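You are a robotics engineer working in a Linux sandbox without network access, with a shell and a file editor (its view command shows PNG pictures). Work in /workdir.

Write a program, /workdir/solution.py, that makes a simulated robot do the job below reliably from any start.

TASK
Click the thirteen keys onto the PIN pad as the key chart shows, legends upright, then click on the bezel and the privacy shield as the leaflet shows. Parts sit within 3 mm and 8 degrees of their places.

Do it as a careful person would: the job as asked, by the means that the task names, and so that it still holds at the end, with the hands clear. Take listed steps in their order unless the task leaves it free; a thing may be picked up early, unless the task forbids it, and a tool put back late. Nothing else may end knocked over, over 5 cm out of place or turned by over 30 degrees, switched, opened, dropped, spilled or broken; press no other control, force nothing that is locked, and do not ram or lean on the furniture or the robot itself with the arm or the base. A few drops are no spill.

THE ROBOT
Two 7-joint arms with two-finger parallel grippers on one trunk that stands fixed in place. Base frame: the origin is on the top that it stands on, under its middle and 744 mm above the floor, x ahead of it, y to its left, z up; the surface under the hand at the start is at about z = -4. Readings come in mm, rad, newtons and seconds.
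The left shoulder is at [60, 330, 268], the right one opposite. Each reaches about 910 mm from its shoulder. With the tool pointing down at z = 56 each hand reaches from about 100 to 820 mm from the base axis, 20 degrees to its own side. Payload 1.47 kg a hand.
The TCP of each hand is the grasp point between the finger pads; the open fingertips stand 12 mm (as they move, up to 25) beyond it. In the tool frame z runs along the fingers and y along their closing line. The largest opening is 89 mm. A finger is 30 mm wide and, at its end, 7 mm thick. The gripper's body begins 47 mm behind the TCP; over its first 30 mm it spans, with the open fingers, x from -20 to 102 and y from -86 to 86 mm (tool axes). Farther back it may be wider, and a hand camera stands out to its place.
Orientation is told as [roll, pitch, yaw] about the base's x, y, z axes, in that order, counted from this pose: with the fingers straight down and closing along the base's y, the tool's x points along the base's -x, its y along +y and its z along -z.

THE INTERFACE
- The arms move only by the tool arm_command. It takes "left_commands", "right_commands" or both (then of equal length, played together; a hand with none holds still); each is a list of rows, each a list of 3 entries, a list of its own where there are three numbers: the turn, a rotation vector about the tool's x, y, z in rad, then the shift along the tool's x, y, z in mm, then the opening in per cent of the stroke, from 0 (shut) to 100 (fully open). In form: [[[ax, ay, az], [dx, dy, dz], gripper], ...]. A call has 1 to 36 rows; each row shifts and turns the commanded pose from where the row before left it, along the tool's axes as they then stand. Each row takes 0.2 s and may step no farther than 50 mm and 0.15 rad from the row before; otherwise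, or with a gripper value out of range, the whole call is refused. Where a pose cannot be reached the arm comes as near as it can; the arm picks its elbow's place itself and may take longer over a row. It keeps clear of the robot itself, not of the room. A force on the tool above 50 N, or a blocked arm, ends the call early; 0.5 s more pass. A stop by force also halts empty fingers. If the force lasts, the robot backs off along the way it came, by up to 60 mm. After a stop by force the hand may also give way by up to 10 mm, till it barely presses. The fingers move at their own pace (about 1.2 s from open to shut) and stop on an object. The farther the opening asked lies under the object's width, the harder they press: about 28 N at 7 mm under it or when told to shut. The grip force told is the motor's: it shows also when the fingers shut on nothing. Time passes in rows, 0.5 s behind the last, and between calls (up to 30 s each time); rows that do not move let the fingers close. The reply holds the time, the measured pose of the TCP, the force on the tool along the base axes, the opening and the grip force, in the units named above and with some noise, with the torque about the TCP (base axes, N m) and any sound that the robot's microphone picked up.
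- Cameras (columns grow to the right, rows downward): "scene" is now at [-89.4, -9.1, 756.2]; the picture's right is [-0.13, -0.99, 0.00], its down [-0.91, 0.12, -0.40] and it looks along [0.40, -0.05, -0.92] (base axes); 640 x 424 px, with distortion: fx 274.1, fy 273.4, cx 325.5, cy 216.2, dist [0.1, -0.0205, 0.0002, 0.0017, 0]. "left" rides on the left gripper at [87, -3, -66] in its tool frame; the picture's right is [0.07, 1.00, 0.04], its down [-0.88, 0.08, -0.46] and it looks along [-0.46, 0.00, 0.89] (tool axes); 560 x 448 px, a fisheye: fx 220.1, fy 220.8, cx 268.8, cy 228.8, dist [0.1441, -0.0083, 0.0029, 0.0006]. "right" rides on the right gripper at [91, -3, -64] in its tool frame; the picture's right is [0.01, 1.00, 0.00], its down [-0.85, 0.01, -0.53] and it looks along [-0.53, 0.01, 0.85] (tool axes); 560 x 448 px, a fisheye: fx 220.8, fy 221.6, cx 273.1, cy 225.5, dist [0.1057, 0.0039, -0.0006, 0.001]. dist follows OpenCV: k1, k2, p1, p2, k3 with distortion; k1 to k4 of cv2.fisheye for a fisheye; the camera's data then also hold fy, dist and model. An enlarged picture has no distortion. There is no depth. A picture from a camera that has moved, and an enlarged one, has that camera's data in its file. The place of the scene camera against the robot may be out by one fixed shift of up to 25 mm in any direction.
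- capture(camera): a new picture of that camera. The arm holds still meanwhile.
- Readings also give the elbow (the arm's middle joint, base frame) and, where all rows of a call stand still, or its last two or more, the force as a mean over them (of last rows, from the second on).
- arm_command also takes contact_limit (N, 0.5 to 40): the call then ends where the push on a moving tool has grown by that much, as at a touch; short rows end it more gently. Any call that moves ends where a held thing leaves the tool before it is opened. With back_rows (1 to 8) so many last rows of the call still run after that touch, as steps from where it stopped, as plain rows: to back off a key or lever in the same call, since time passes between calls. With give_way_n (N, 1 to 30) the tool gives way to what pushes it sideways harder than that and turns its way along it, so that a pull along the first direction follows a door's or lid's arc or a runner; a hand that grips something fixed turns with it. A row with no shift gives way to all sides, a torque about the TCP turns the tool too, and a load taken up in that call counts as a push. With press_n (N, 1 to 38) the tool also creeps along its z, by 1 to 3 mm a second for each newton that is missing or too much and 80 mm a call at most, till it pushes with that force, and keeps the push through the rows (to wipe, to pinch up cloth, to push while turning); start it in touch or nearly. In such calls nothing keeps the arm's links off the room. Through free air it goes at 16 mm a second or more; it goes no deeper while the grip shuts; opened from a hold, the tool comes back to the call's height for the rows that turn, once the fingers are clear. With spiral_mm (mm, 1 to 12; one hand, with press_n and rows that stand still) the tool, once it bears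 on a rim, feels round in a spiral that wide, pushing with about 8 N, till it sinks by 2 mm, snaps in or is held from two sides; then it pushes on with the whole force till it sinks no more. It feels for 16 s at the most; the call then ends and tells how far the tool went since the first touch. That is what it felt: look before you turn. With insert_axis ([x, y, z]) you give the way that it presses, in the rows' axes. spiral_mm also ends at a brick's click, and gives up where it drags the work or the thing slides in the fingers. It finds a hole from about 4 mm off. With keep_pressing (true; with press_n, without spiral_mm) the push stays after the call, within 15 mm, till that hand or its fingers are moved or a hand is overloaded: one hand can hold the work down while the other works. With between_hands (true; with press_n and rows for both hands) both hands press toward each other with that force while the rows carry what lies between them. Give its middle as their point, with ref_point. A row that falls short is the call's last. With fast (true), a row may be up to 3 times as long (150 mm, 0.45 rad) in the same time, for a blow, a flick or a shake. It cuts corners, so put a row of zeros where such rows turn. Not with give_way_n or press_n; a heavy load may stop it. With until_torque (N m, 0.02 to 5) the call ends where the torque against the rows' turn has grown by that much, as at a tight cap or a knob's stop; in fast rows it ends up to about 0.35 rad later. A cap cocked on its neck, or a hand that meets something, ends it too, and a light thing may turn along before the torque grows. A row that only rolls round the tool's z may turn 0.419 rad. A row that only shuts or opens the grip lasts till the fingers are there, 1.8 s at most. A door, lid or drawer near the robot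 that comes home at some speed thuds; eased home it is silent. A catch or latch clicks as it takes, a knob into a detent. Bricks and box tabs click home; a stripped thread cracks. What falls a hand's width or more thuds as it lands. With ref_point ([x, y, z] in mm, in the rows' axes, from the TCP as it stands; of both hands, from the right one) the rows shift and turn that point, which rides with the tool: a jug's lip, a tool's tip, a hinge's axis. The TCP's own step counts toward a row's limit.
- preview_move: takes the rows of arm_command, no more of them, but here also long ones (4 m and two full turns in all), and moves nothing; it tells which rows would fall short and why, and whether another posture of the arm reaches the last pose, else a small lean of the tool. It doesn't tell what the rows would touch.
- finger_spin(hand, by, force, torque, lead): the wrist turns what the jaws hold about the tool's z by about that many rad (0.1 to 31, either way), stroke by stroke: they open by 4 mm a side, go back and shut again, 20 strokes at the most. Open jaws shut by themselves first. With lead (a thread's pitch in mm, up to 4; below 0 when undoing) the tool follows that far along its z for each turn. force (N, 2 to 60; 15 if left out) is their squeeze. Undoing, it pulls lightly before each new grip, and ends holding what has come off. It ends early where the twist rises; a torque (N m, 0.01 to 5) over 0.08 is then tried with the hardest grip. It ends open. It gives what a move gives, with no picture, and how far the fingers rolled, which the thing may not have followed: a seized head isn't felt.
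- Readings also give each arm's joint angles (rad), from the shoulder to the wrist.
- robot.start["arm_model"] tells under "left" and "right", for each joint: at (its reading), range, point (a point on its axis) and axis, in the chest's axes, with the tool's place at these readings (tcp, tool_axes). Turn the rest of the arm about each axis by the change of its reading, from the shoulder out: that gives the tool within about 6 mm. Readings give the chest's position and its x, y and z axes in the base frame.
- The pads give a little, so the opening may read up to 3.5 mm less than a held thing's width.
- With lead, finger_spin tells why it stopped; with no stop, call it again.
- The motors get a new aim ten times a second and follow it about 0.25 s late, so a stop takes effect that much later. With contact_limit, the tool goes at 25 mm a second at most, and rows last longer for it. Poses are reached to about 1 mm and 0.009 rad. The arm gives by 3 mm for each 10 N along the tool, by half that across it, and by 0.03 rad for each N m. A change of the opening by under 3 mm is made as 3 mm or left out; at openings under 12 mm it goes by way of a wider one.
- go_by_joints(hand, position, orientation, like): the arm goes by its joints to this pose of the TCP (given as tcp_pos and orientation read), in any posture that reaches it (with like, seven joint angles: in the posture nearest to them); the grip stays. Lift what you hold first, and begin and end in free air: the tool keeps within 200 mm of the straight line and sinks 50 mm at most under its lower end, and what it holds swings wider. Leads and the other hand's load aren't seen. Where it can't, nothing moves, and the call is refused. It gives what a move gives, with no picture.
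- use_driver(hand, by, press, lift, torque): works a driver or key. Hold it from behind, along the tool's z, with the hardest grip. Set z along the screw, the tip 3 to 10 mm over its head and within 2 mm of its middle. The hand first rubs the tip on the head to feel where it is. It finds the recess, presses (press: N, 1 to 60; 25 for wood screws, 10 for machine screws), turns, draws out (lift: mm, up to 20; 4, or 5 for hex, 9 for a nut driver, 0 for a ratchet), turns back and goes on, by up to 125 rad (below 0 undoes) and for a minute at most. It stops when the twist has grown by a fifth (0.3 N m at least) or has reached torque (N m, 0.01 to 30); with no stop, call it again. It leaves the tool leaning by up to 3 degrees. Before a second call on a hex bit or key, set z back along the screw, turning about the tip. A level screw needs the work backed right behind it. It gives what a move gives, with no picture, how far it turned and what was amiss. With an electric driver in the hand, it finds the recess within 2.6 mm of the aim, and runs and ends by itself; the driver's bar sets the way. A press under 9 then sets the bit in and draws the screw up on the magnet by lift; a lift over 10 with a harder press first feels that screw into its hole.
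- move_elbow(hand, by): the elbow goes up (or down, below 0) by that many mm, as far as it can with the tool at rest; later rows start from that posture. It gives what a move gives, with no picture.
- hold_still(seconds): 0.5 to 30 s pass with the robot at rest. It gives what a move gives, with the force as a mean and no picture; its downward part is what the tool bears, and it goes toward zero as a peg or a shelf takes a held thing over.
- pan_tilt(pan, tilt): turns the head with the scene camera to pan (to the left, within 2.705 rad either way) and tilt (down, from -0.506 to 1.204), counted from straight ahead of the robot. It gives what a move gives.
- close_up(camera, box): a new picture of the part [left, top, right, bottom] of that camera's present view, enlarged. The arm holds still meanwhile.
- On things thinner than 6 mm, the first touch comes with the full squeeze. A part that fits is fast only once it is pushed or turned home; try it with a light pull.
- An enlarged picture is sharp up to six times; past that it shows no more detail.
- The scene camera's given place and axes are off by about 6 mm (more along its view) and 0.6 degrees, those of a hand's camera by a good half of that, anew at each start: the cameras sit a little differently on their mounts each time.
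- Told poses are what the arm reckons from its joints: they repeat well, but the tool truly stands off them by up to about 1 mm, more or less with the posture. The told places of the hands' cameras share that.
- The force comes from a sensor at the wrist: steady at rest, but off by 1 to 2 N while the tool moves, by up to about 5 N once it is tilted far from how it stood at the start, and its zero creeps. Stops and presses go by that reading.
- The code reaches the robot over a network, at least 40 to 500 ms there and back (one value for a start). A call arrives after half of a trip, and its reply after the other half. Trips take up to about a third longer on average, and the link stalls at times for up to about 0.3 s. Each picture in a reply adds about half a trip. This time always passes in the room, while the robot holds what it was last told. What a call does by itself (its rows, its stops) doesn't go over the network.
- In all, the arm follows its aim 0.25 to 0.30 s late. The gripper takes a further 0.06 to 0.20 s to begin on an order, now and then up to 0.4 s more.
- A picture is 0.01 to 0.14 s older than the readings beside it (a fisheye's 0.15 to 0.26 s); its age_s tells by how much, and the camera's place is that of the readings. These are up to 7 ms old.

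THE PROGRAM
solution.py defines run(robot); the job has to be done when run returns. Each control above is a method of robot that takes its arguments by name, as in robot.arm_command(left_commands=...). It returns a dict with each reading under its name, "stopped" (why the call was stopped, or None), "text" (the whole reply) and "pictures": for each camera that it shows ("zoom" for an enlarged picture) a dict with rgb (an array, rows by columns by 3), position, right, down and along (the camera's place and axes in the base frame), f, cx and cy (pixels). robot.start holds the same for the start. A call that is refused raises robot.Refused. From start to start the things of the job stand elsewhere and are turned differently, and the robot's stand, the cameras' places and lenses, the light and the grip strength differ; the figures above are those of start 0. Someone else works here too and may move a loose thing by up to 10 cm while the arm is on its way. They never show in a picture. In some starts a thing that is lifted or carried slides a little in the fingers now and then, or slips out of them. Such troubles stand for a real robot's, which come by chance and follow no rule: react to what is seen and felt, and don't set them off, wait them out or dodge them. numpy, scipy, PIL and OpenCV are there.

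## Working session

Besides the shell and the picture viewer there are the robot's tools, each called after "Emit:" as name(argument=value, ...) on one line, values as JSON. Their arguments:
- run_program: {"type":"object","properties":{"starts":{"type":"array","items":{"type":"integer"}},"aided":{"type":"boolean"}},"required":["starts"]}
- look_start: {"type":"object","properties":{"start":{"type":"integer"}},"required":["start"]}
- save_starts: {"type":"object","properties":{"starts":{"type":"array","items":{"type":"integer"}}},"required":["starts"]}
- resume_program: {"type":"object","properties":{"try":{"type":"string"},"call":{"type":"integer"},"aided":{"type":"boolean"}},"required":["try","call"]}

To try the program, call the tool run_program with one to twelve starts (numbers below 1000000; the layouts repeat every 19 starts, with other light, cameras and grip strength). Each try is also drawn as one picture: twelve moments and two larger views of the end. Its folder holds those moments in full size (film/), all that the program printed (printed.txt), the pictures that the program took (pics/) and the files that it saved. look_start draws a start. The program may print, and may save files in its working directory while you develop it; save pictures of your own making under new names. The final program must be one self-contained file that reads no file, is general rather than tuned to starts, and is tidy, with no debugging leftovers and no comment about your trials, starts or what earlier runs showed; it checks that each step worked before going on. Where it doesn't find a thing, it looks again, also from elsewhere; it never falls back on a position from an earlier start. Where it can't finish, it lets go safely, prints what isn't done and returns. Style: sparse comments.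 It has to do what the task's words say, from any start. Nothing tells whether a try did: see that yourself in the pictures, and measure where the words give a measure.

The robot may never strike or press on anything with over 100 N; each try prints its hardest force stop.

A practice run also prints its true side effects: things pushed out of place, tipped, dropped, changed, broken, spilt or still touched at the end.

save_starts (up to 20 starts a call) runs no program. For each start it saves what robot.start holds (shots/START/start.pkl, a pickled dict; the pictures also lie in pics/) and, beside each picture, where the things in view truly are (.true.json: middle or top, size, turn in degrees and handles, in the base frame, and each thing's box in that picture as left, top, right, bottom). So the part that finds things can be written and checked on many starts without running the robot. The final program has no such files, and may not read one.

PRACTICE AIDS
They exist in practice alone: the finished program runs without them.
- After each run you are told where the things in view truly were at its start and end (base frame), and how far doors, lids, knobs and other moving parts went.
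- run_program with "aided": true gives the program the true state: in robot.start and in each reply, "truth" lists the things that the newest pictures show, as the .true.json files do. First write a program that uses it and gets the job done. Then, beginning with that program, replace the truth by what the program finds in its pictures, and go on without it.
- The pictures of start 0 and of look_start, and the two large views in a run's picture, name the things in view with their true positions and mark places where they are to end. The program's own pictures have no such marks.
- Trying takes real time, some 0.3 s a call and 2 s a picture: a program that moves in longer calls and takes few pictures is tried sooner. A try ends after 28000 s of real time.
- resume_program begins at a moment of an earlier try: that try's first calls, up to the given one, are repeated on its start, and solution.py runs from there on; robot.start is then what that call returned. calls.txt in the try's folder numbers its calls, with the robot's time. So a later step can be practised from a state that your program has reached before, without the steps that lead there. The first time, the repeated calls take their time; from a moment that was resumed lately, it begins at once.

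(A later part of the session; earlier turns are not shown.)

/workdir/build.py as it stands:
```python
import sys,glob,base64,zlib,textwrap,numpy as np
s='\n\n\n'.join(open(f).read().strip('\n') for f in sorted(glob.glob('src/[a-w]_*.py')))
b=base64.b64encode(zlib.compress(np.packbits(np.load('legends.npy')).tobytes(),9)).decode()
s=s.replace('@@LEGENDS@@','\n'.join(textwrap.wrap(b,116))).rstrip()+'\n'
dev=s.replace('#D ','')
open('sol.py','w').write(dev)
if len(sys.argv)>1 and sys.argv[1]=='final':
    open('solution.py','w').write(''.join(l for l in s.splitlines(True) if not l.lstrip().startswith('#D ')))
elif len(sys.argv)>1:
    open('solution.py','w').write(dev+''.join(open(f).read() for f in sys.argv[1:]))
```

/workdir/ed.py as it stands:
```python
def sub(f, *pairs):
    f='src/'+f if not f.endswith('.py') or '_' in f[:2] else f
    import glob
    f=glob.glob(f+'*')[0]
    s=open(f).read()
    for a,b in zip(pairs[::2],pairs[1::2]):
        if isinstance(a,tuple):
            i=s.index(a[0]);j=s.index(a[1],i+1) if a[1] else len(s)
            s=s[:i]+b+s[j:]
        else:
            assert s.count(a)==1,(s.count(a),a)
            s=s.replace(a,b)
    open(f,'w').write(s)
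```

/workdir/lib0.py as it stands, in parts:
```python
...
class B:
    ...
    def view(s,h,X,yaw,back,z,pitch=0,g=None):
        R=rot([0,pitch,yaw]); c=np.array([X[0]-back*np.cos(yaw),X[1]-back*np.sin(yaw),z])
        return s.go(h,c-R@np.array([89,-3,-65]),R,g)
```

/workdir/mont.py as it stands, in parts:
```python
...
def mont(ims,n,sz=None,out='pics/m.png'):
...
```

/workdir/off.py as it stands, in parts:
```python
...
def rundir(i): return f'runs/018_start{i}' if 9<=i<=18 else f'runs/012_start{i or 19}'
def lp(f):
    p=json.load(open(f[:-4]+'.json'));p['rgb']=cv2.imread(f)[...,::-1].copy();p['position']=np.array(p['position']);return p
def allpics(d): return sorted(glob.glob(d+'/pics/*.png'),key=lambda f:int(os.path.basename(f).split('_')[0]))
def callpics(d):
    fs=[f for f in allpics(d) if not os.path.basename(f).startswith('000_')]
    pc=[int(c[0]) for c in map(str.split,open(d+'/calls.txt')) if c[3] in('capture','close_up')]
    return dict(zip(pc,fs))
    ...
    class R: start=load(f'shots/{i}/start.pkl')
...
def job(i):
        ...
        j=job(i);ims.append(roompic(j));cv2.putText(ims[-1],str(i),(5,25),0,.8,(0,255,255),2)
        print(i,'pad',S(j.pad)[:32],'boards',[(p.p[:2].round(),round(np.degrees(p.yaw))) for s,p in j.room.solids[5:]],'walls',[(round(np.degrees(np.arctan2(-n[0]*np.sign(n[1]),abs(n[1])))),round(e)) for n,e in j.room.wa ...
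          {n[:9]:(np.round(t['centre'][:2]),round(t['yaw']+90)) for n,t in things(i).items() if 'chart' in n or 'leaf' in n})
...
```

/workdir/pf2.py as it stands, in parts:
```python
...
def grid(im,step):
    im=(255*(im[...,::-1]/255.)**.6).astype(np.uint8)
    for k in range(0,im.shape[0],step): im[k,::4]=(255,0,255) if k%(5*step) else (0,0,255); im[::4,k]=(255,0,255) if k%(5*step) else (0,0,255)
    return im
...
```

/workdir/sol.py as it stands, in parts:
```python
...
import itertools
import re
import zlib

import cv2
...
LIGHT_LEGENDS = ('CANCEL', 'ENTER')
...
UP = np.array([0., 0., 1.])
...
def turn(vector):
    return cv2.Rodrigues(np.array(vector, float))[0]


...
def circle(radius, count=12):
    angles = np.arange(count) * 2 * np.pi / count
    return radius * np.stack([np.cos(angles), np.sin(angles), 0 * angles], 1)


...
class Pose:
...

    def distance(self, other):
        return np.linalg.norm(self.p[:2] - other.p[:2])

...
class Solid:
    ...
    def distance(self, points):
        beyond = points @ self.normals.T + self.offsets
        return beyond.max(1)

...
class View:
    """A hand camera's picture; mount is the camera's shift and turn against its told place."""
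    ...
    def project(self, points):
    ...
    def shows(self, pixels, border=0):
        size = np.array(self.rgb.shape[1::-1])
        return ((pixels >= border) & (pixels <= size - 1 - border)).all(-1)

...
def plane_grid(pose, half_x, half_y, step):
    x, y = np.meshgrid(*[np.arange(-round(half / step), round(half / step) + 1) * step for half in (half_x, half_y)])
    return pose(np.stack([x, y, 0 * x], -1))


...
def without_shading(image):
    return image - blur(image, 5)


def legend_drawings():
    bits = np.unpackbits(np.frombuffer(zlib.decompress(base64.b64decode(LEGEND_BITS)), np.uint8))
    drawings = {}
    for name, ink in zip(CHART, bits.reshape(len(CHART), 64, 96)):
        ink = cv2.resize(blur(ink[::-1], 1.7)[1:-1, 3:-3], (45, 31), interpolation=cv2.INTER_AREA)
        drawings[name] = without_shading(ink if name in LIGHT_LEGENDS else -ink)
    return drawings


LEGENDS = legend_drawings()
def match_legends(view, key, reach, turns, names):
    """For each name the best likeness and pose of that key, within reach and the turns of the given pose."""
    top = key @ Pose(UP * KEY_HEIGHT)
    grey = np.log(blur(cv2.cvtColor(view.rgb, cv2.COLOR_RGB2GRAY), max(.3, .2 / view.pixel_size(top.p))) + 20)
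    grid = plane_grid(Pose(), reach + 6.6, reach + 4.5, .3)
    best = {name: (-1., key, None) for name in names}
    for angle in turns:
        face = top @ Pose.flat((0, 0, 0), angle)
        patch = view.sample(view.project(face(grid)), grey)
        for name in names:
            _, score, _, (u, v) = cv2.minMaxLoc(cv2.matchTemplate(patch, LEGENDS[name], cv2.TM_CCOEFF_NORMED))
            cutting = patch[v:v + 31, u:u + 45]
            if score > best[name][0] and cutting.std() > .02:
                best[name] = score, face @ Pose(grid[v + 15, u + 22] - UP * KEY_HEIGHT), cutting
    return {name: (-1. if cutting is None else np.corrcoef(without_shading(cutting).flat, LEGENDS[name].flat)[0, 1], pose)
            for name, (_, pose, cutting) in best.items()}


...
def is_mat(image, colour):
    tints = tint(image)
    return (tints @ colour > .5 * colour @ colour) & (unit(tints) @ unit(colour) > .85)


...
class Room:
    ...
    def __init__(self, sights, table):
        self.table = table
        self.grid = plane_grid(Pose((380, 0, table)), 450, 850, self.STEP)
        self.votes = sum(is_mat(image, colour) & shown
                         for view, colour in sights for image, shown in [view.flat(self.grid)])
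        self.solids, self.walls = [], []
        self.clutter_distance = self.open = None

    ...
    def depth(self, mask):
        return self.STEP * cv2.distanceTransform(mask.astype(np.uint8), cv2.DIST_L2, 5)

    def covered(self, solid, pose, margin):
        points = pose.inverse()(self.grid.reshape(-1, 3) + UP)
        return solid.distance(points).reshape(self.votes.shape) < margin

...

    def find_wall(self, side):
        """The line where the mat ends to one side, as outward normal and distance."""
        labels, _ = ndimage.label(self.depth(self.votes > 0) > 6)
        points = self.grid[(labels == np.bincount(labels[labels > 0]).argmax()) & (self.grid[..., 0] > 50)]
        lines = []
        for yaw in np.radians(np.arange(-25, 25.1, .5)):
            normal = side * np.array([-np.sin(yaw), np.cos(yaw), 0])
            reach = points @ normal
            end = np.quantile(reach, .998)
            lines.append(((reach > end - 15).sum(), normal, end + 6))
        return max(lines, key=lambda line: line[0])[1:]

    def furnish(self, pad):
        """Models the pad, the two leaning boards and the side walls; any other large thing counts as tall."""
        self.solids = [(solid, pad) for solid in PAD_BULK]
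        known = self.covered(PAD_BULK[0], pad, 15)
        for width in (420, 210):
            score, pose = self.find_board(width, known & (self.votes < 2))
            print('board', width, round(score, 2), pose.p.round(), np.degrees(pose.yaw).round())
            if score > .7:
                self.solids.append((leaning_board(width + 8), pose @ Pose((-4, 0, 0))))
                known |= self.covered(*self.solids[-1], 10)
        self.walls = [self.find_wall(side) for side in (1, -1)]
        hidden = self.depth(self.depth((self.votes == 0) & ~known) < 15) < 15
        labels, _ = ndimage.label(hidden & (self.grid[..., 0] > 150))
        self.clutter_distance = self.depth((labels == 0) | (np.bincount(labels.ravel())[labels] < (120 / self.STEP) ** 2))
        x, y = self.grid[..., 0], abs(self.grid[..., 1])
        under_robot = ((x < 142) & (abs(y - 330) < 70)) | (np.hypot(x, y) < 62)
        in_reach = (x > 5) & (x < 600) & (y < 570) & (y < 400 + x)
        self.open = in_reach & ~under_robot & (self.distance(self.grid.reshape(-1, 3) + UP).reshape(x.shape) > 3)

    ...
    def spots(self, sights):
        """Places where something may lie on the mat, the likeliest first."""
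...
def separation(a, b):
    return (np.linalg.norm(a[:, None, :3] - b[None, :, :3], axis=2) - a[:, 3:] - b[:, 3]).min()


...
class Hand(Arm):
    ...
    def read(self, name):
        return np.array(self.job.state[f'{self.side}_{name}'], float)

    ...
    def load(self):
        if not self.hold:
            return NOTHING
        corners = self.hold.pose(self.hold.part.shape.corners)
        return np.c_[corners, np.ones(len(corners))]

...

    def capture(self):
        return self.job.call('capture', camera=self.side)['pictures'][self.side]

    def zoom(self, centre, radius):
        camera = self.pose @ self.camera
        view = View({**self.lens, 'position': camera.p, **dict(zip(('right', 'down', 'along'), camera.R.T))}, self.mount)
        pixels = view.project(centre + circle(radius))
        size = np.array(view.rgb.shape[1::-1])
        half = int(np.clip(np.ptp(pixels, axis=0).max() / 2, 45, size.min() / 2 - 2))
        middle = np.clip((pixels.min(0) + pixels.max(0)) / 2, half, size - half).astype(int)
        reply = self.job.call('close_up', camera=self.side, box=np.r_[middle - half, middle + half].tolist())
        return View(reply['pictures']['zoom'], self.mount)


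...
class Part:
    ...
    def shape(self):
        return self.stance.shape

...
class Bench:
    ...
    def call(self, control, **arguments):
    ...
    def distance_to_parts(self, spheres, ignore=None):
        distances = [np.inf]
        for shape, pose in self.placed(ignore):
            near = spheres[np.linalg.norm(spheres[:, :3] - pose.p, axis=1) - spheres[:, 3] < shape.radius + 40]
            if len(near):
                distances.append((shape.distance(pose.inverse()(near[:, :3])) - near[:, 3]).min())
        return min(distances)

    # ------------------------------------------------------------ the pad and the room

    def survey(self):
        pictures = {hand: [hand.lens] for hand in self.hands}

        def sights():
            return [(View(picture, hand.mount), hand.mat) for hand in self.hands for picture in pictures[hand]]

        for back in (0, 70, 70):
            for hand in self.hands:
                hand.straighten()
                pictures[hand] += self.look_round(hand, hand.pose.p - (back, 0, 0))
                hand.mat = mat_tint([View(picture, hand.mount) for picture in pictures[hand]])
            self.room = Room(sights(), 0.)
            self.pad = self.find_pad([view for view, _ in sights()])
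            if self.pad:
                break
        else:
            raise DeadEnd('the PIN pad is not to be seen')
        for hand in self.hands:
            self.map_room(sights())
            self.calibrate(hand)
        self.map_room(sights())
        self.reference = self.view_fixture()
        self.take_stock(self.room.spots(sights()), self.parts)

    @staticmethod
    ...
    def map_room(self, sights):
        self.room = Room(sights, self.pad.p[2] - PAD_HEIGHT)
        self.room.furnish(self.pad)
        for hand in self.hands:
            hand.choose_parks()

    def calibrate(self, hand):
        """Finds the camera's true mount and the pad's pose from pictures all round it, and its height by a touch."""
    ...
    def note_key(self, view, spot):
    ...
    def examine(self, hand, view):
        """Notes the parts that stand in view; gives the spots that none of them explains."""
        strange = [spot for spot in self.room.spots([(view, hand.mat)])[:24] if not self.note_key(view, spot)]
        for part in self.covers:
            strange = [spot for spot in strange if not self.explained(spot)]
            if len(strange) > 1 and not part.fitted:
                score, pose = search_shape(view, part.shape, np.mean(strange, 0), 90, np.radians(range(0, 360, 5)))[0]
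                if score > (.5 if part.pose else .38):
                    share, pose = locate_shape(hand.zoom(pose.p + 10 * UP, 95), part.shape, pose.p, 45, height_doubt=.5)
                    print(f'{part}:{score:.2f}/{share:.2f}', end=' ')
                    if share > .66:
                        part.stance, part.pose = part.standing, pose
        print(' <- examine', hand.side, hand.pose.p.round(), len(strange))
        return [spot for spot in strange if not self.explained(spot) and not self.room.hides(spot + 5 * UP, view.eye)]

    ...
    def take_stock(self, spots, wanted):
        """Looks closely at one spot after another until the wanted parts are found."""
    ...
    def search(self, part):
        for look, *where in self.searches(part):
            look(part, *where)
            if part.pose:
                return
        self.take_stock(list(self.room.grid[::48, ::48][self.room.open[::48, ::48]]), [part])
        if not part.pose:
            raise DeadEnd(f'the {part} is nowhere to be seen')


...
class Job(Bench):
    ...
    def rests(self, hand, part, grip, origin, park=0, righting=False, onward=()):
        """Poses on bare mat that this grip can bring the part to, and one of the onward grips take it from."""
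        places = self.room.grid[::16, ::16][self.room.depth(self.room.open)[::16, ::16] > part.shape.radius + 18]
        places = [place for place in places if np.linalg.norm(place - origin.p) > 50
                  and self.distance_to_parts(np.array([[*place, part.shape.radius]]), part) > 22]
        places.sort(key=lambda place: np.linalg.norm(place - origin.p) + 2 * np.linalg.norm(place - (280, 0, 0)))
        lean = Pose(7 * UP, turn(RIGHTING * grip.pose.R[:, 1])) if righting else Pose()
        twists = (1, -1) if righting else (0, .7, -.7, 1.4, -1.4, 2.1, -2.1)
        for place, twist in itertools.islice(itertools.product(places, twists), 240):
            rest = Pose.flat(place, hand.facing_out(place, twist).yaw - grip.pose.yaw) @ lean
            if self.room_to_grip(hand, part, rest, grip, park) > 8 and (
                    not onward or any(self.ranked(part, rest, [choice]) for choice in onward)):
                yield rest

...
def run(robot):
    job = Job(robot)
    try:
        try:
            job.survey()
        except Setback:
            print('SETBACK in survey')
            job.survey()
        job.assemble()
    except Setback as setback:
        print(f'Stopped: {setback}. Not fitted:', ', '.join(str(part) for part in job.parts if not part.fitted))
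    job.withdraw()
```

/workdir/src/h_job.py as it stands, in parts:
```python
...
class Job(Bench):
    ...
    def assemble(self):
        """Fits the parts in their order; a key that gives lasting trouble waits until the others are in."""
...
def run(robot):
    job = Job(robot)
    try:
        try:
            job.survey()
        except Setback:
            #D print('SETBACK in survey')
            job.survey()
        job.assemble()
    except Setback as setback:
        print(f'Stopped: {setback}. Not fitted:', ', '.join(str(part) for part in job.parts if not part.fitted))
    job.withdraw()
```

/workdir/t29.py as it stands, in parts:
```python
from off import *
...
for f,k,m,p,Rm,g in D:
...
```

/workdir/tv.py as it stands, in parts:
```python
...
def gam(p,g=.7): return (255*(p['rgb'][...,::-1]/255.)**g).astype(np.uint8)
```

```bash
cd /workdir && cat > /tmp/e.py <<'EOF'
from ed import sub
sub('b_', """        drawings[name] = without_shading(ink if name in LIGHT_LEGENDS else -ink)
""", """        ink = ink if name.isdigit() else ink[6:-6]
        drawings[name] = without_shading(ink if name in LIGHT_LEGENDS else -ink)
""", """            cutting = patch[v:v + 31, u:u + 45]
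""", """            rows, columns = LEGENDS[name].shape
            cutting = patch[v:v + rows, u:u + columns]
""", "grid[v + 15, u + 22]", "grid[v + rows // 2, u + columns // 2]")
EOF
PYTHONPATH=. python3 /tmp/e.py && python3 build.py && python3 t29.py | head -9
```

```text
[0.76 0.83 0.88 0.92 0.94 0.96]
0.76 CLEAR 018_start11/pics/546_zoom.png 494 [-0.6  0.3] 12 1
0.81 CLEAR 018_start15/pics/590_zoom.png 539 [-0.3 -0.6] 12 0
0.81 9 015_start40/pics/845_zoom.png 784 [1.5 0. ] 12 -1
0.82 CANCEL 012_start1/pics/510_zoom.png 457 [-6.6  0. ] 12 -1
0.83 6 018_start12/pics/361_zoom.png 319 [-6.6  0. ] 12 0
0.83 CLEAR 017_start59/pics/587_zoom.png 535 [6.6 0.3] 12 -1
0.84 CANCEL 018_start11/pics/512_zoom.png 462 [0.9 0.3] 12 -2
0.84 CLEAR 018_start12/pics/636_zoom.png 582 [-0.6  0. ] 12 0
```

```bash
cd /workdir && cat > t30.py <<'EOF'
from off import *
j=job(9);d=rundir(9);ims=[]
for tgt in([133,281,4.],[-5,-92,4.]):
  n=0
  for k,f in callpics(d).items():
    p=json.load(open(f[:-4]+'.json'))
    if 'zoom' not in f: continue
    p['rgb']=np.zeros((560,560,3));p['position']=np.array(p['position']);v=View(p,np.zeros(6))
    if v.shows(v.project(np.array(tgt)),30) and n<4: n+=1;im=gam(lp(f));cv2.circle(im,tuple(v.project(np.array(tgt)).astype(int).tolist()),40,(255,0,255));im=cv2.resize(im,(400,400));cv2.putText(im,str(k),(5,25),0,.8,(0,255,255),2);ims.append(im)
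ims+=[cv2.resize(gam(lp(f)),(400,320)) for f in allpics(rundir(18)) if 'left' in f][:4]
mont(ims,4)
EOF
python3 t30.py
```

```text
(no output)
```

View /workdir/pics/m.png

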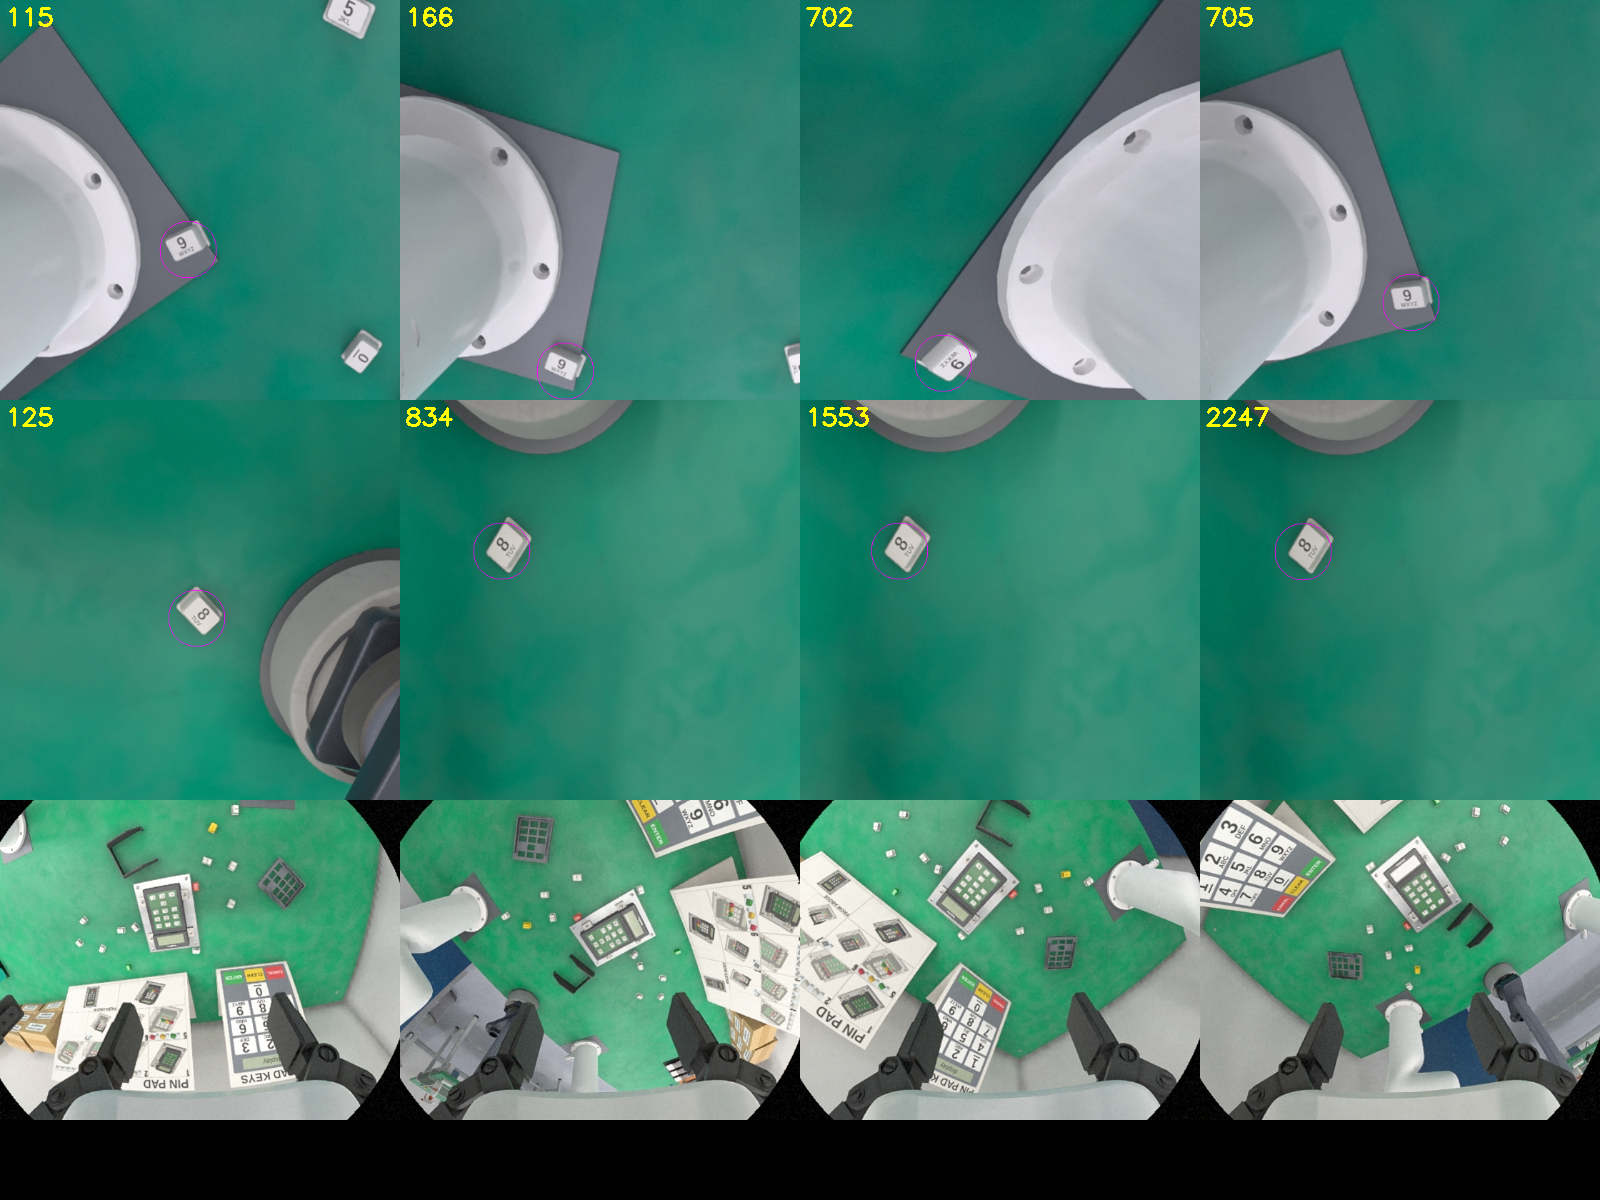

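```bash
cd /workdir && grep -n '#D' src/c_room.py src/g_job.py | cut -c1-170; cat ed.py
```

```text
src/c_room.py:105:            #D print('board', width, round(score, 2), pose.p.round(), np.degrees(pose.yaw).round())
src/c_room.py:131:        #D self.odd = odd
src/g_job.py:23:        #D if reply.get('heard') not in (None, 'snap'): print('  HEARD', reply['heard'])
src/g_job.py:24:        #D if reply.get('stopped') and 'as was asked' not in reply['stopped']: print('  STOPPED', reply['stopped'][:90], self.state['t'])
src/g_job.py:79:            #D print('pad site', site.round(), round(score, 2))
src/g_job.py:102:                #D print('  pad view', round(share, 2), pose.p.round(1), np.degrees(pose.yaw).round(1))
src/g_job.py:122:        #D print(hand.side, 'mount', hand.mount.round(3), 'rms', residuals(x).std().round(2), 'touch', round(error, 1), 'pad', self.pad.p.round(1), [(p.p
src/g_job.py:164:            #D print(f'{name}:{score:.2f}', end=' ')
src/g_job.py:178:                    #D print(f'{part}:{score:.2f}/{share:.2f}', end=' ')
src/g_job.py:181:        #D print(' <- examine', hand.side, hand.pose.p.round(), len(strange))
src/g_job.py:203:        #D print('  inspect', site.round(1), self.state['t'])
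src/g_job.py:251:        #D print('  sits', pose and ((pose.p - seat.p).round(1).tolist(), round(np.degrees(pose.angle(seat)))))
src/g_job.py:274:        #D print('  patch', [p.round().tolist() for p in places])
def sub(f, *pairs):
    f='src/'+f if not f.endswith('.py') or '_' in f[:2] else f
    import glob
    f=glob.glob(f+'*')[0]
    s=open(f).read()
    for a,b in zip(pairs[::2],pairs[1::2]):
        if isinstance(a,tuple):
            i=s.index(a[0]);j=s.index(a[1],i+1) if a[1] else len(s)
            s=s[:i]+b+s[j:]
        else:
            assert s.count(a)==1,(s.count(a),a)
            s=s.replace(a,b)
    open(f,'w').write(s)
```

```bash
cd /workdir && cat > /tmp/e.py <<'EOF'
from ed import sub
sub('a_', "import re\n", "import re\nimport time\n")
sub('e_', """    def capture(self):
        return self.job.call('capture', camera=self.side)['pictures'][self.side]
""", """    def shoot(self, control, **options):
        # A picture is older than its readings, so the arm has to be at rest for a moment first.
        time.sleep(.5)
        return self.job.call(control, camera=self.side, **options)['pictures']

    def capture(self):
        return self.shoot('capture')[self.side]
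""", """        reply = self.job.call('close_up', camera=self.side, box=np.r_[middle - half, middle + half].tolist())
        return View(reply['pictures']['zoom'], self.mount)
""", """        return View(self.shoot('close_up', box=np.r_[middle - half, middle + half].tolist())['zoom'], self.mount)
""")
sub('c_', "plane_grid(Pose((380, 0, table)), 450, 850, self.STEP)", "plane_grid(Pose((360, 0, table)), 480, 900, self.STEP)",
"self.votes = sum(is_mat(image, colour) & shown\n", "self.votes = sum(self.large(is_mat(image, colour) & shown, 60)\n",
"self.solids, self.walls = [], []", "self.solids, self.walls, self.plate_spots = [], [], []",
"    def covered(self", '''    def large(self, mask, size):
        """The mask without the patches that are smaller than a square of this size."""
        labels, _ = ndimage.label(mask)
        return mask & (np.bincount(labels.ravel())[labels] > (size / self.STEP) ** 2)

    def covered(self''',
("    def find_wall", "            reach = points"), '''    def mat_edge(self, direction):
        """The line where the mat ends in about this direction, as outward normal and distance."""
        labels, _ = ndimage.label(self.depth(self.votes > 0) > 6)
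        points = self.grid[labels == np.bincount(labels[labels > 0]).argmax()]
        lines = []
        for yaw in np.radians(np.arange(-6, 6.1, .5)):
            normal = turn(UP * yaw) @ direction
''',
"the two leaning boards and the side walls", "the two leaning boards and the walls",
("        self.walls = [self.find_wall", "    def distance"), '''        right, ahead = pad.R.T[:2]
        self.walls = [self.mat_edge(direction) for direction in (-right, ahead, right)]
        hidden = self.depth(self.depth((self.votes == 0) & ~known) < 15) < 15
        self.clutter_distance = self.depth(~self.large(hidden & (self.grid[..., 0] > 150), 120))
        self.mark_out(pad.p, ahead)

    def mark_out(self, middle, ahead):
        """Notes where parts may lie: on the open mat round the pad, or on the rim of an arm's foot plate."""
        normal, end = self.mat_edge(-ahead)
        offsets = self.grid - middle
        area = (np.linalg.norm(offsets, axis=-1) < 520) & (offsets @ ahead < 270) & (self.grid @ normal < end - 10)
        area &= self.distance(self.grid.reshape(-1, 3) + UP).reshape(area.shape) > 3
        x, y = self.grid[..., 0], abs(self.grid[..., 1])
        plates = (x < 146) & (abs(y - 330) < 72)
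        self.open = area & ~plates & (np.hypot(x.clip(0), y) > 62)
        rims = area & plates & (x > 0) & (np.hypot(x - 60, y - 330) > 70)
        self.plate_spots = list(self.grid[::5, ::5][rims[::5, ::5]])

''')
sub('g_', """            self.map_room(sights())
            self.calibrate(hand)
""", """            self.map_room(sights())
            try:
                self.calibrate(hand)
            except Setback:
                self.calibrate(hand)
""", """        self.take_stock(self.room.spots(sights()), self.parts)
""", """        # What is missed here is searched for when its turn comes.
        with contextlib.suppress(Setback):
            self.take_stock(self.room.spots(sights()) + self.room.plate_spots, self.parts)
""", """        strange = [spot for spot in self.room.spots([(view, hand.mat)])[:24] if not self.note_key(view, spot)]
""", """        strange = [spot for spot in self.room.spots([(view, hand.mat)])[:24] if not self.note_key(view, spot)]
        for spot in self.room.plate_spots:
            if view.shows(view.project(spot)) and not all(key.pose for key in self.keys):
                self.note_key(view, spot)
""", """        self.take_stock(list(self.room.grid[::48, ::48][self.room.open[::48, ::48]]), [part])
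""", """        self.take_stock([*self.room.plate_spots, *self.room.grid[::48, ::48][self.room.open[::48, ::48]]], [part])
""")
sub('h_', """        try:
            job.survey()
        except Setback:
            job.survey()
""", """        job.survey()
""", """        places = [place for place in places if np.linalg.norm(place - origin.p) > 50
                  and self.distance_to_parts(np.array([[*place, part.shape.radius]]), part) > 22]
""", """        places = [place for place in places if np.linalg.norm(place - origin.p) > 50 and self.is_vacant(place, part)]
""")
sub('g_', """    # ------------------------------------------------------------ the pad and the room
""", '''    def is_vacant(self, place, part):
        """Whether the part would lie apart from the others there, also from where a missing one was last."""
        sphere = np.array([[*place, part.shape.radius + 22]])
        return self.distance_to_parts(sphere, part) > 0 and all(
            separation(sphere, np.array([[*other.lost_at, other.shape.radius]])) > 0
            for other in self.parts if other is not part and not other.pose and other.lost_at is not None)

    # ------------------------------------------------------------ the pad and the room
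''')
EOF
PYTHONPATH=. python3 /tmp/e.py && python3 build.py && python3 - <<'EOF'
s=open('/workdir/off.py').read()
s=s[:s.index("        print(i,'pad'")]+"""        print(i,[round(np.degrees(p.yaw)) for s,p in j.room.solids[5:]],[round(e-n@j.pad.p) for n,e in j.room.walls],len(j.room.plate_spots),len(j.room.spots(j.sights)),end=' | ')
    mont(ims,3,640)
"""
open('/workdir/off.py','w').write(s)
EOF
python3 off.py $(seq 0 18)
```

```text
0 pad [315.2  -2.6  30. ] -93.3 tilt [ boards [(array([ 489., -210.]), -7), (array([514., 203.]), -4)] walls [(-4, 621), (-1, 848)] {'key chart': (array([613., 193.]), -3)}
1 pad [346.8  74.1  23.9] -88.1 tilt [ boards [(array([ 544., -123.]), 3), (array([499., 272.]), 4)] walls [(2, 660), (0, 857)] {'key chart': (array([600., 278.]), 4)}
2 pad [339.7 -12.9  23.9] -87.3 tilt [ boards [(array([ 536., -188.]), 2), (array([509., 175.]), 1)] walls [(3, 570), (2, 863)] {'pin pad l': (array([ 637., -185.]), 2)}
3 pad [316.2 -11.6  23.1] -82.2 tilt [ boards [(array([ 529., -161.]), 8), (array([469., 164.]), 18)] walls [(8, 545), (0, 851)] {'key chart': (array([560., 196.]), 18)}
4 pad [287.5 -37.7  25.9] -76.2 tilt [ boards [(array([ 519., -156.]), 14), (array([291., 302.]), 8)] walls [(12, 511), (0, 851)] {}
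5 pad [ 325.8 -106.7   26.2] -92.6 til boards [(array([ 511., -280.]), -1), (array([519.,  90.]), -7)] walls [(-3, 510), (-1, 848)] {}
6 pad [313.4 140.2  24.6] -88.6 tilt [ boards [(array([494., -55.]), 2), (array([509., 293.]), -1)] walls [(1, 739), (-1, 848)] {'key chart': (array([600., 294.]), 0)}
7 pad [324.  -26.5  22.7] -81.7 tilt [ boards [(array([ 534., -163.]), 9), (array([459., 196.]), 25)] walls [(8, 527), (0, 851)] {'key chart': (array([549., 240.]), 25)}
8 pad [322.   11.   25.9] -93.8 tilt [ boards [(array([ 461., -207.]), -3), (array([506., 155.]), 7)] walls [(-4, 634), (-1, 848)] {'pin pad l': (array([ 563., -213.]), -3)}
9 pad [274.5  29.9  29. ] -87.5 tilt [ boards [(array([ 474., -145.]), 1), (array([424., 273.]), -5)] walls [(2, 616), (0, 851)] {'key chart': (array([527., 266.]), -6)}
10 pad [293.55  54.79  26.  ] -92.7 til boards [(array([ 484., -152.]), -3), (array([474., 272.]), 1)] walls [(-2, 665), (0, 850)] {}
11 pad [356.48 -16.04  27.  ] -101.4 ti boards [(array([ 514., -212.]), -14), (array([561., 188.]), -5)] walls [(-12, 652), (2, 867)] {}
12 pad [322.85 -65.08  23.  ] -85.7 til boards [(array([ 514., -256.]), 10), (array([459., 218.]), -2)] walls [(4, 520), (0, 851)] {'key chart': (array([559., 212.]), -3)}
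13 pad [236.83 -17.83  26.  ] -104.3 ti boards [(array([ 346., -231.]), -17), (array([456., 166.]), -17)] walls [(-14, 642), (4, 863)] {'key chart': (array([551., 135.]), -17)}
14 pad [385.   132.72  25.  ] -99.0 til boards [(array([514., -67.]), -8), (array([566., 351.]), -9)] walls [(-8, 788), (2, 860)] {'key chart': (array([664., 337.]), -9)}
15 pad [350.27 -13.58  24.  ] -87.4 til boards [(array([ 546., -198.]), 0), (array([441., 254.]), 14)] walls [(3, 569), (0, 851)] {'key chart': (array([538., 278.]), 14)}
16 pad [334.63  15.16  30.  ] -78.3 til boards [(array([ 556., -131.]), 15), (array([469., 249.]), 9)] walls [(12, 547), (0, 857)] {'key chart': (array([568., 266.]), 9)}
17 pad [391.91 231.55  27.  ] -97.8 til boards [(array([556.,  28.]), -6), (array([566., 429.]), -17)] walls [(-2, 863), (2, 859)] {'key chart': (array([657., 403.]), -17)}
18 pad [354.53  78.06  29.  ] -86.9 til boards [(array([ 554., -100.]), 4), (array([ 659., -675.]), 4)] walls [(3, 660), (0, 851)] {'pin pad l': (array([652., -94.]), 4)}Traceback (most recent call last):
  File "/tmp/e.py", line 72, in <module>
    sub('h_', """        try:
    ~~~^^^^^^^^^^^^^^^^^^^^^^
                job.survey()
                ^^^^^^^^^^^^
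    ...<5 lines>...
    """, """        places = [place for place in places if np.linalg.norm(place - origin.p) > 50 and self.is_vacant(place, part)]
    ^^^^^^^^^^^^^^^^^^^^^^^^^^^^^^^^^^^^^^^^^^^^^^^^^^^^^^^^^^^^^^^^^^^^^^^^^^^^^^^^^^^^^^^^^^^^^^^^^^^^^^^^^^^^^^^^^^^^^^^^^^^^^
    """)
    ^^^^
  File "/workdir/ed.py", line 11, in sub
    assert s.count(a)==1,(s.count(a),a)
           ^^^^^^^^^^^^^
AssertionError: (0, '        try:\n            job.survey()\n        except Setback:\n            job.survey()\n')
```

View /workdir/pics/m.png

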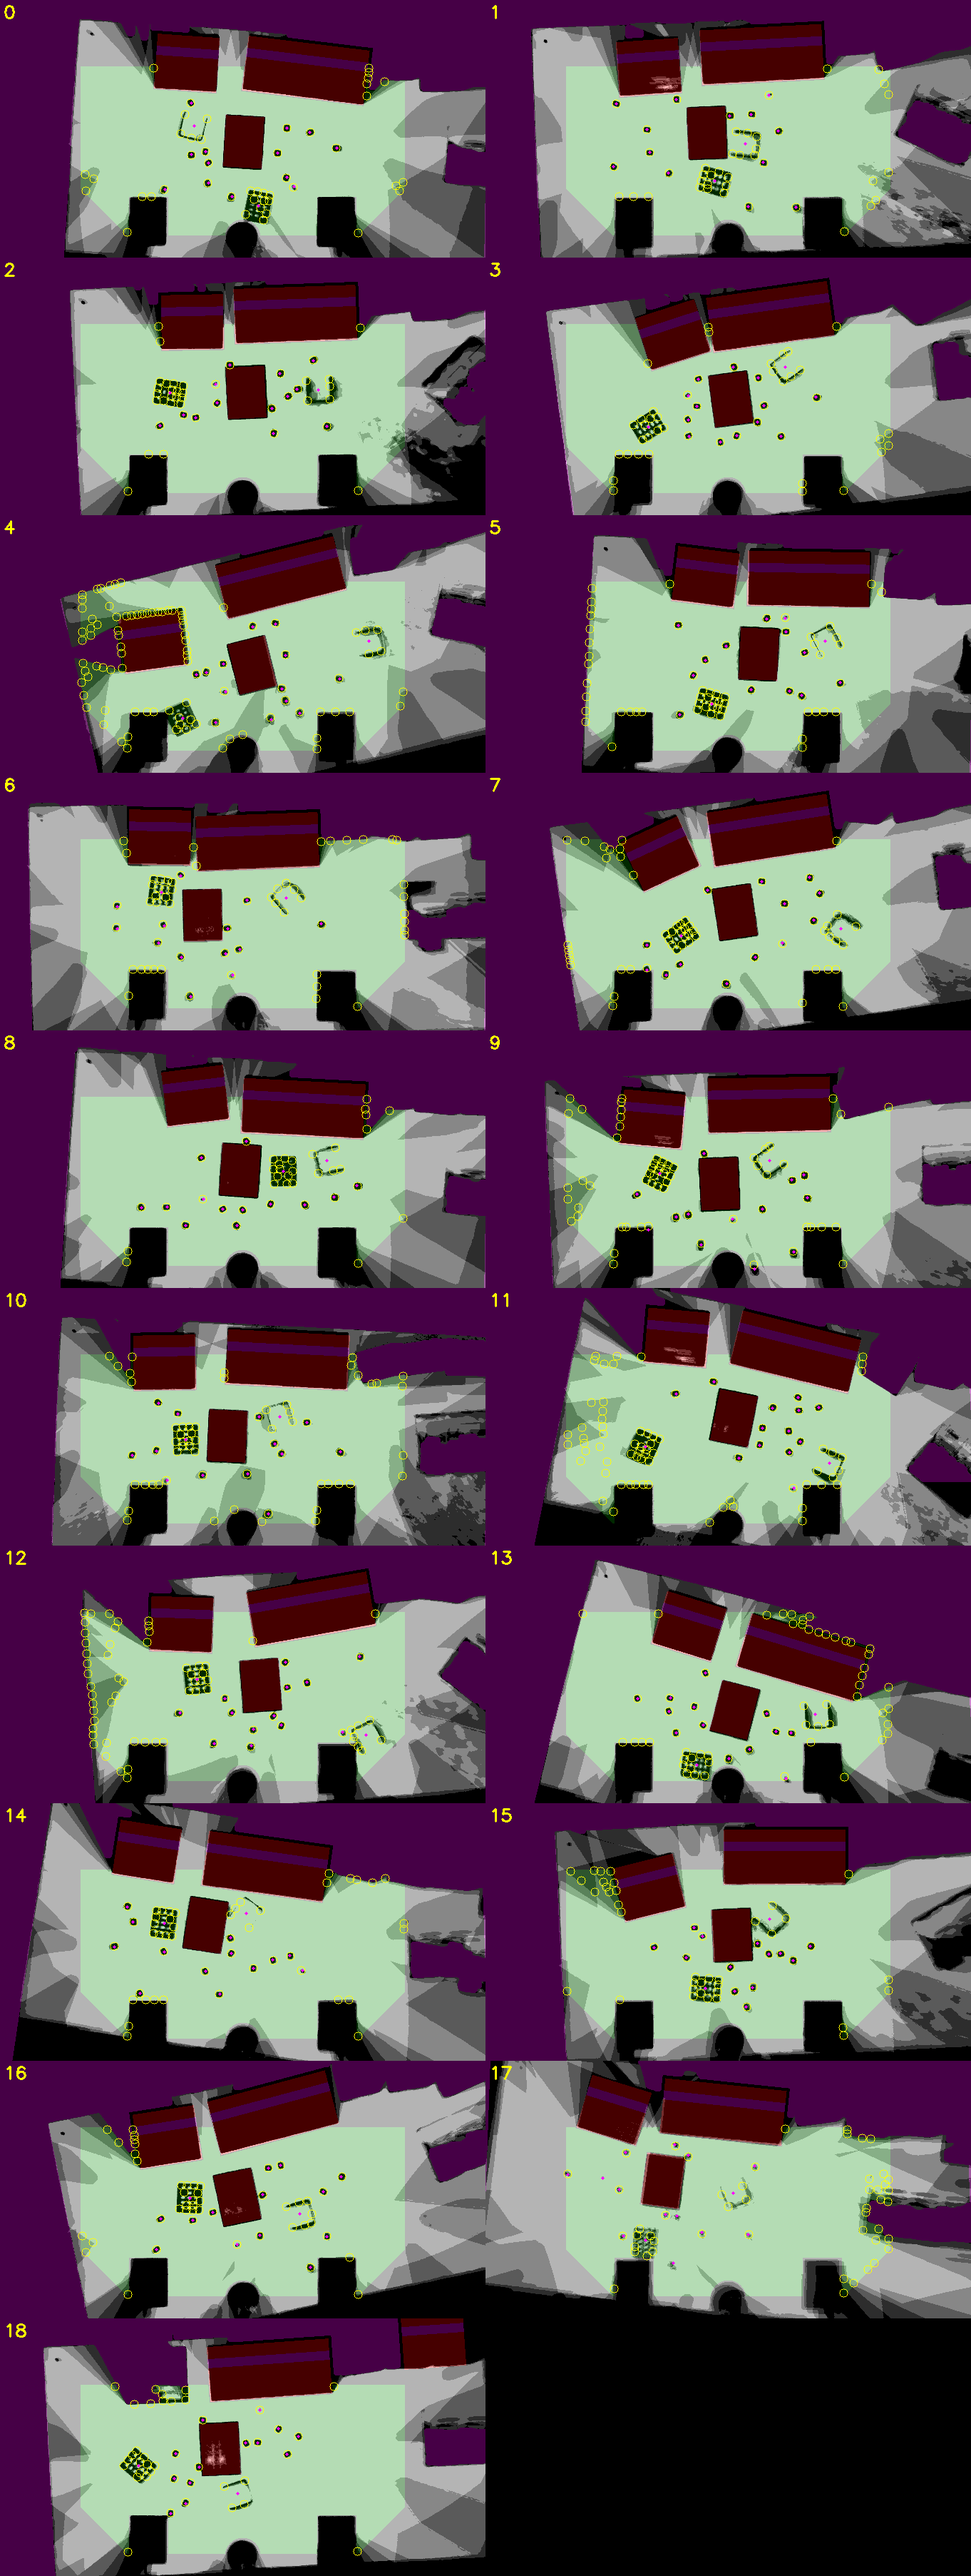

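```bash
cd /workdir && tail -16 src/h_job.py && cat > /tmp/e.py <<'EOF'
from ed import sub
sub('h_', ("""        try:
            job.survey()
""","        job.assemble()"), """        job.survey()
""", """        places = [place for place in places if np.linalg.norm(place - origin.p) > 50
                  and self.distance_to_parts(np.array([[*place, part.shape.radius]]), part) > 22]
""", """        places = [place for place in places if np.linalg.norm(place - origin.p) > 50 and self.is_vacant(place, part)]
""")
sub('g_', """    # ------------------------------------------------------------ the pad and the room
""", '''    def is_vacant(self, place, part):
        """Whether the part would lie apart from the others there, also from where a missing one was last."""
        sphere = np.array([[*place, part.shape.radius + 22]])
        return self.distance_to_parts(sphere, part) > 0 and all(
            separation(sphere, np.array([[*other.lost_at, other.shape.radius]])) > 0
            for other in self.parts if other is not part and not other.pose and other.lost_at is not None)

    # ------------------------------------------------------------ the pad and the room
''')
s=open('/workdir/off.py').read()
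s=s[:s.index("        print(i,'pad'")]+"""        o=io.StringIO()
        with contextlib.redirect_stdout(o): j.map_room(j.sights)
        print(i,re.findall(r'board \\d+ (\\S+)',o.getvalue()),[round(np.degrees(p.yaw)) for s,p in j.room.solids[5:]],[(round(e-n@j.pad.p),round((np.degrees(np.arctan2(n[1],n[0])-j.pad.yaw)+45)%90-45)) for n,e in j.room.walls],len(j.room.plate_spots),len(j.room.spots(j.sights)))
    mont([ims[k] for k in (4,9,13,16,17,18)],2)
"""
open('/workdir/off.py','w').write(s)
EOF
PYTHONPATH=. python3 /tmp/e.py && python3 build.py && python3 off.py $(seq 0 18)
```

```text
                    hand.opening = FULL_OPENING
                    hand.park()


def run(robot):
    job = Job(robot)
    try:
        try:
            job.survey()
        except Setback:
            #D print('SETBACK in survey')
            job.survey()
        job.assemble()
    except Setback as setback:
        print(f'Stopped: {setback}. Not fitted:', ', '.join(str(part) for part in job.parts if not part.fitted))
    job.withdraw()
0 ['0.87', '0.88'] [-7, -4] [(604, 0), (410, 0), (899, 4)] 102 50
1 ['0.86', '0.91'] [3, 4] [(601, 1), (408, 0), (976, -1)] 87 36
2 ['0.86', '0.89'] [2, 1] [(601, 0), (359, -6), (891, -1)] 99 42
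3 ['0.84', '0.92'] [8, 18] [(602, 0), (405, 0), (896, -6)] 102 47
4 ['0.91', '0.82'] [14, 8] [(606, -1), (412, 0), (907, -6)] 101 63
5 ['0.9', '0.87'] [-1, -7] [(599, 0), (406, 0), (799, 2)] 81 52
6 ['0.87', '0.85'] [2, -1] [(604, 0), (366, -6), (1041, 0)] 76 63
7 ['0.87', '0.88'] [9, 25] [(601, 0), (411, 2), (885, -6)] 99 51
8 ['0.87', '0.92'] [-3, 7] [(603, 1), (407, 0), (916, 4)] 102 44
9 ['0.87', '0.88'] [1, -5] [(598, 0), (413, 2), (933, -2)] 102 65
10 ['0.92', '0.87'] [-3, 1] [(600, 1), (410, 0), (955, 4)] 96 66
11 ['0.91', '0.85'] [-14, -5] [(597, 0), (406, 0), (915, 6)] 94 93
12 ['0.88', '0.86'] [10, -2] [(607, 0), (407, -1), (839, -5)] 92 56
13 ['0.86', '0.95'] [-17, -17] [(602, 1), (410, 0), (899, 6)] 102 49
14 ['0.89', '0.88'] [-8, -9] [(600, 1), (410, 3), (1052, 6)] 63 45
15 ['0.82', '0.92'] [0, 14] [(601, 1), (416, 2), (891, -3)] 96 62
16 ['0.88', '0.88'] [15, 9] [(598, 0), (407, 0), (965, 6)] 98 44
17 ['0.86', '0.9'] [-6, -17] [(620, 0), (429, 5), (1142, 6)] 51 39
18 ['0.88', '0.86'] [4, 3] [(600, 0), (409, 1), (981, -3)] 85 40
```

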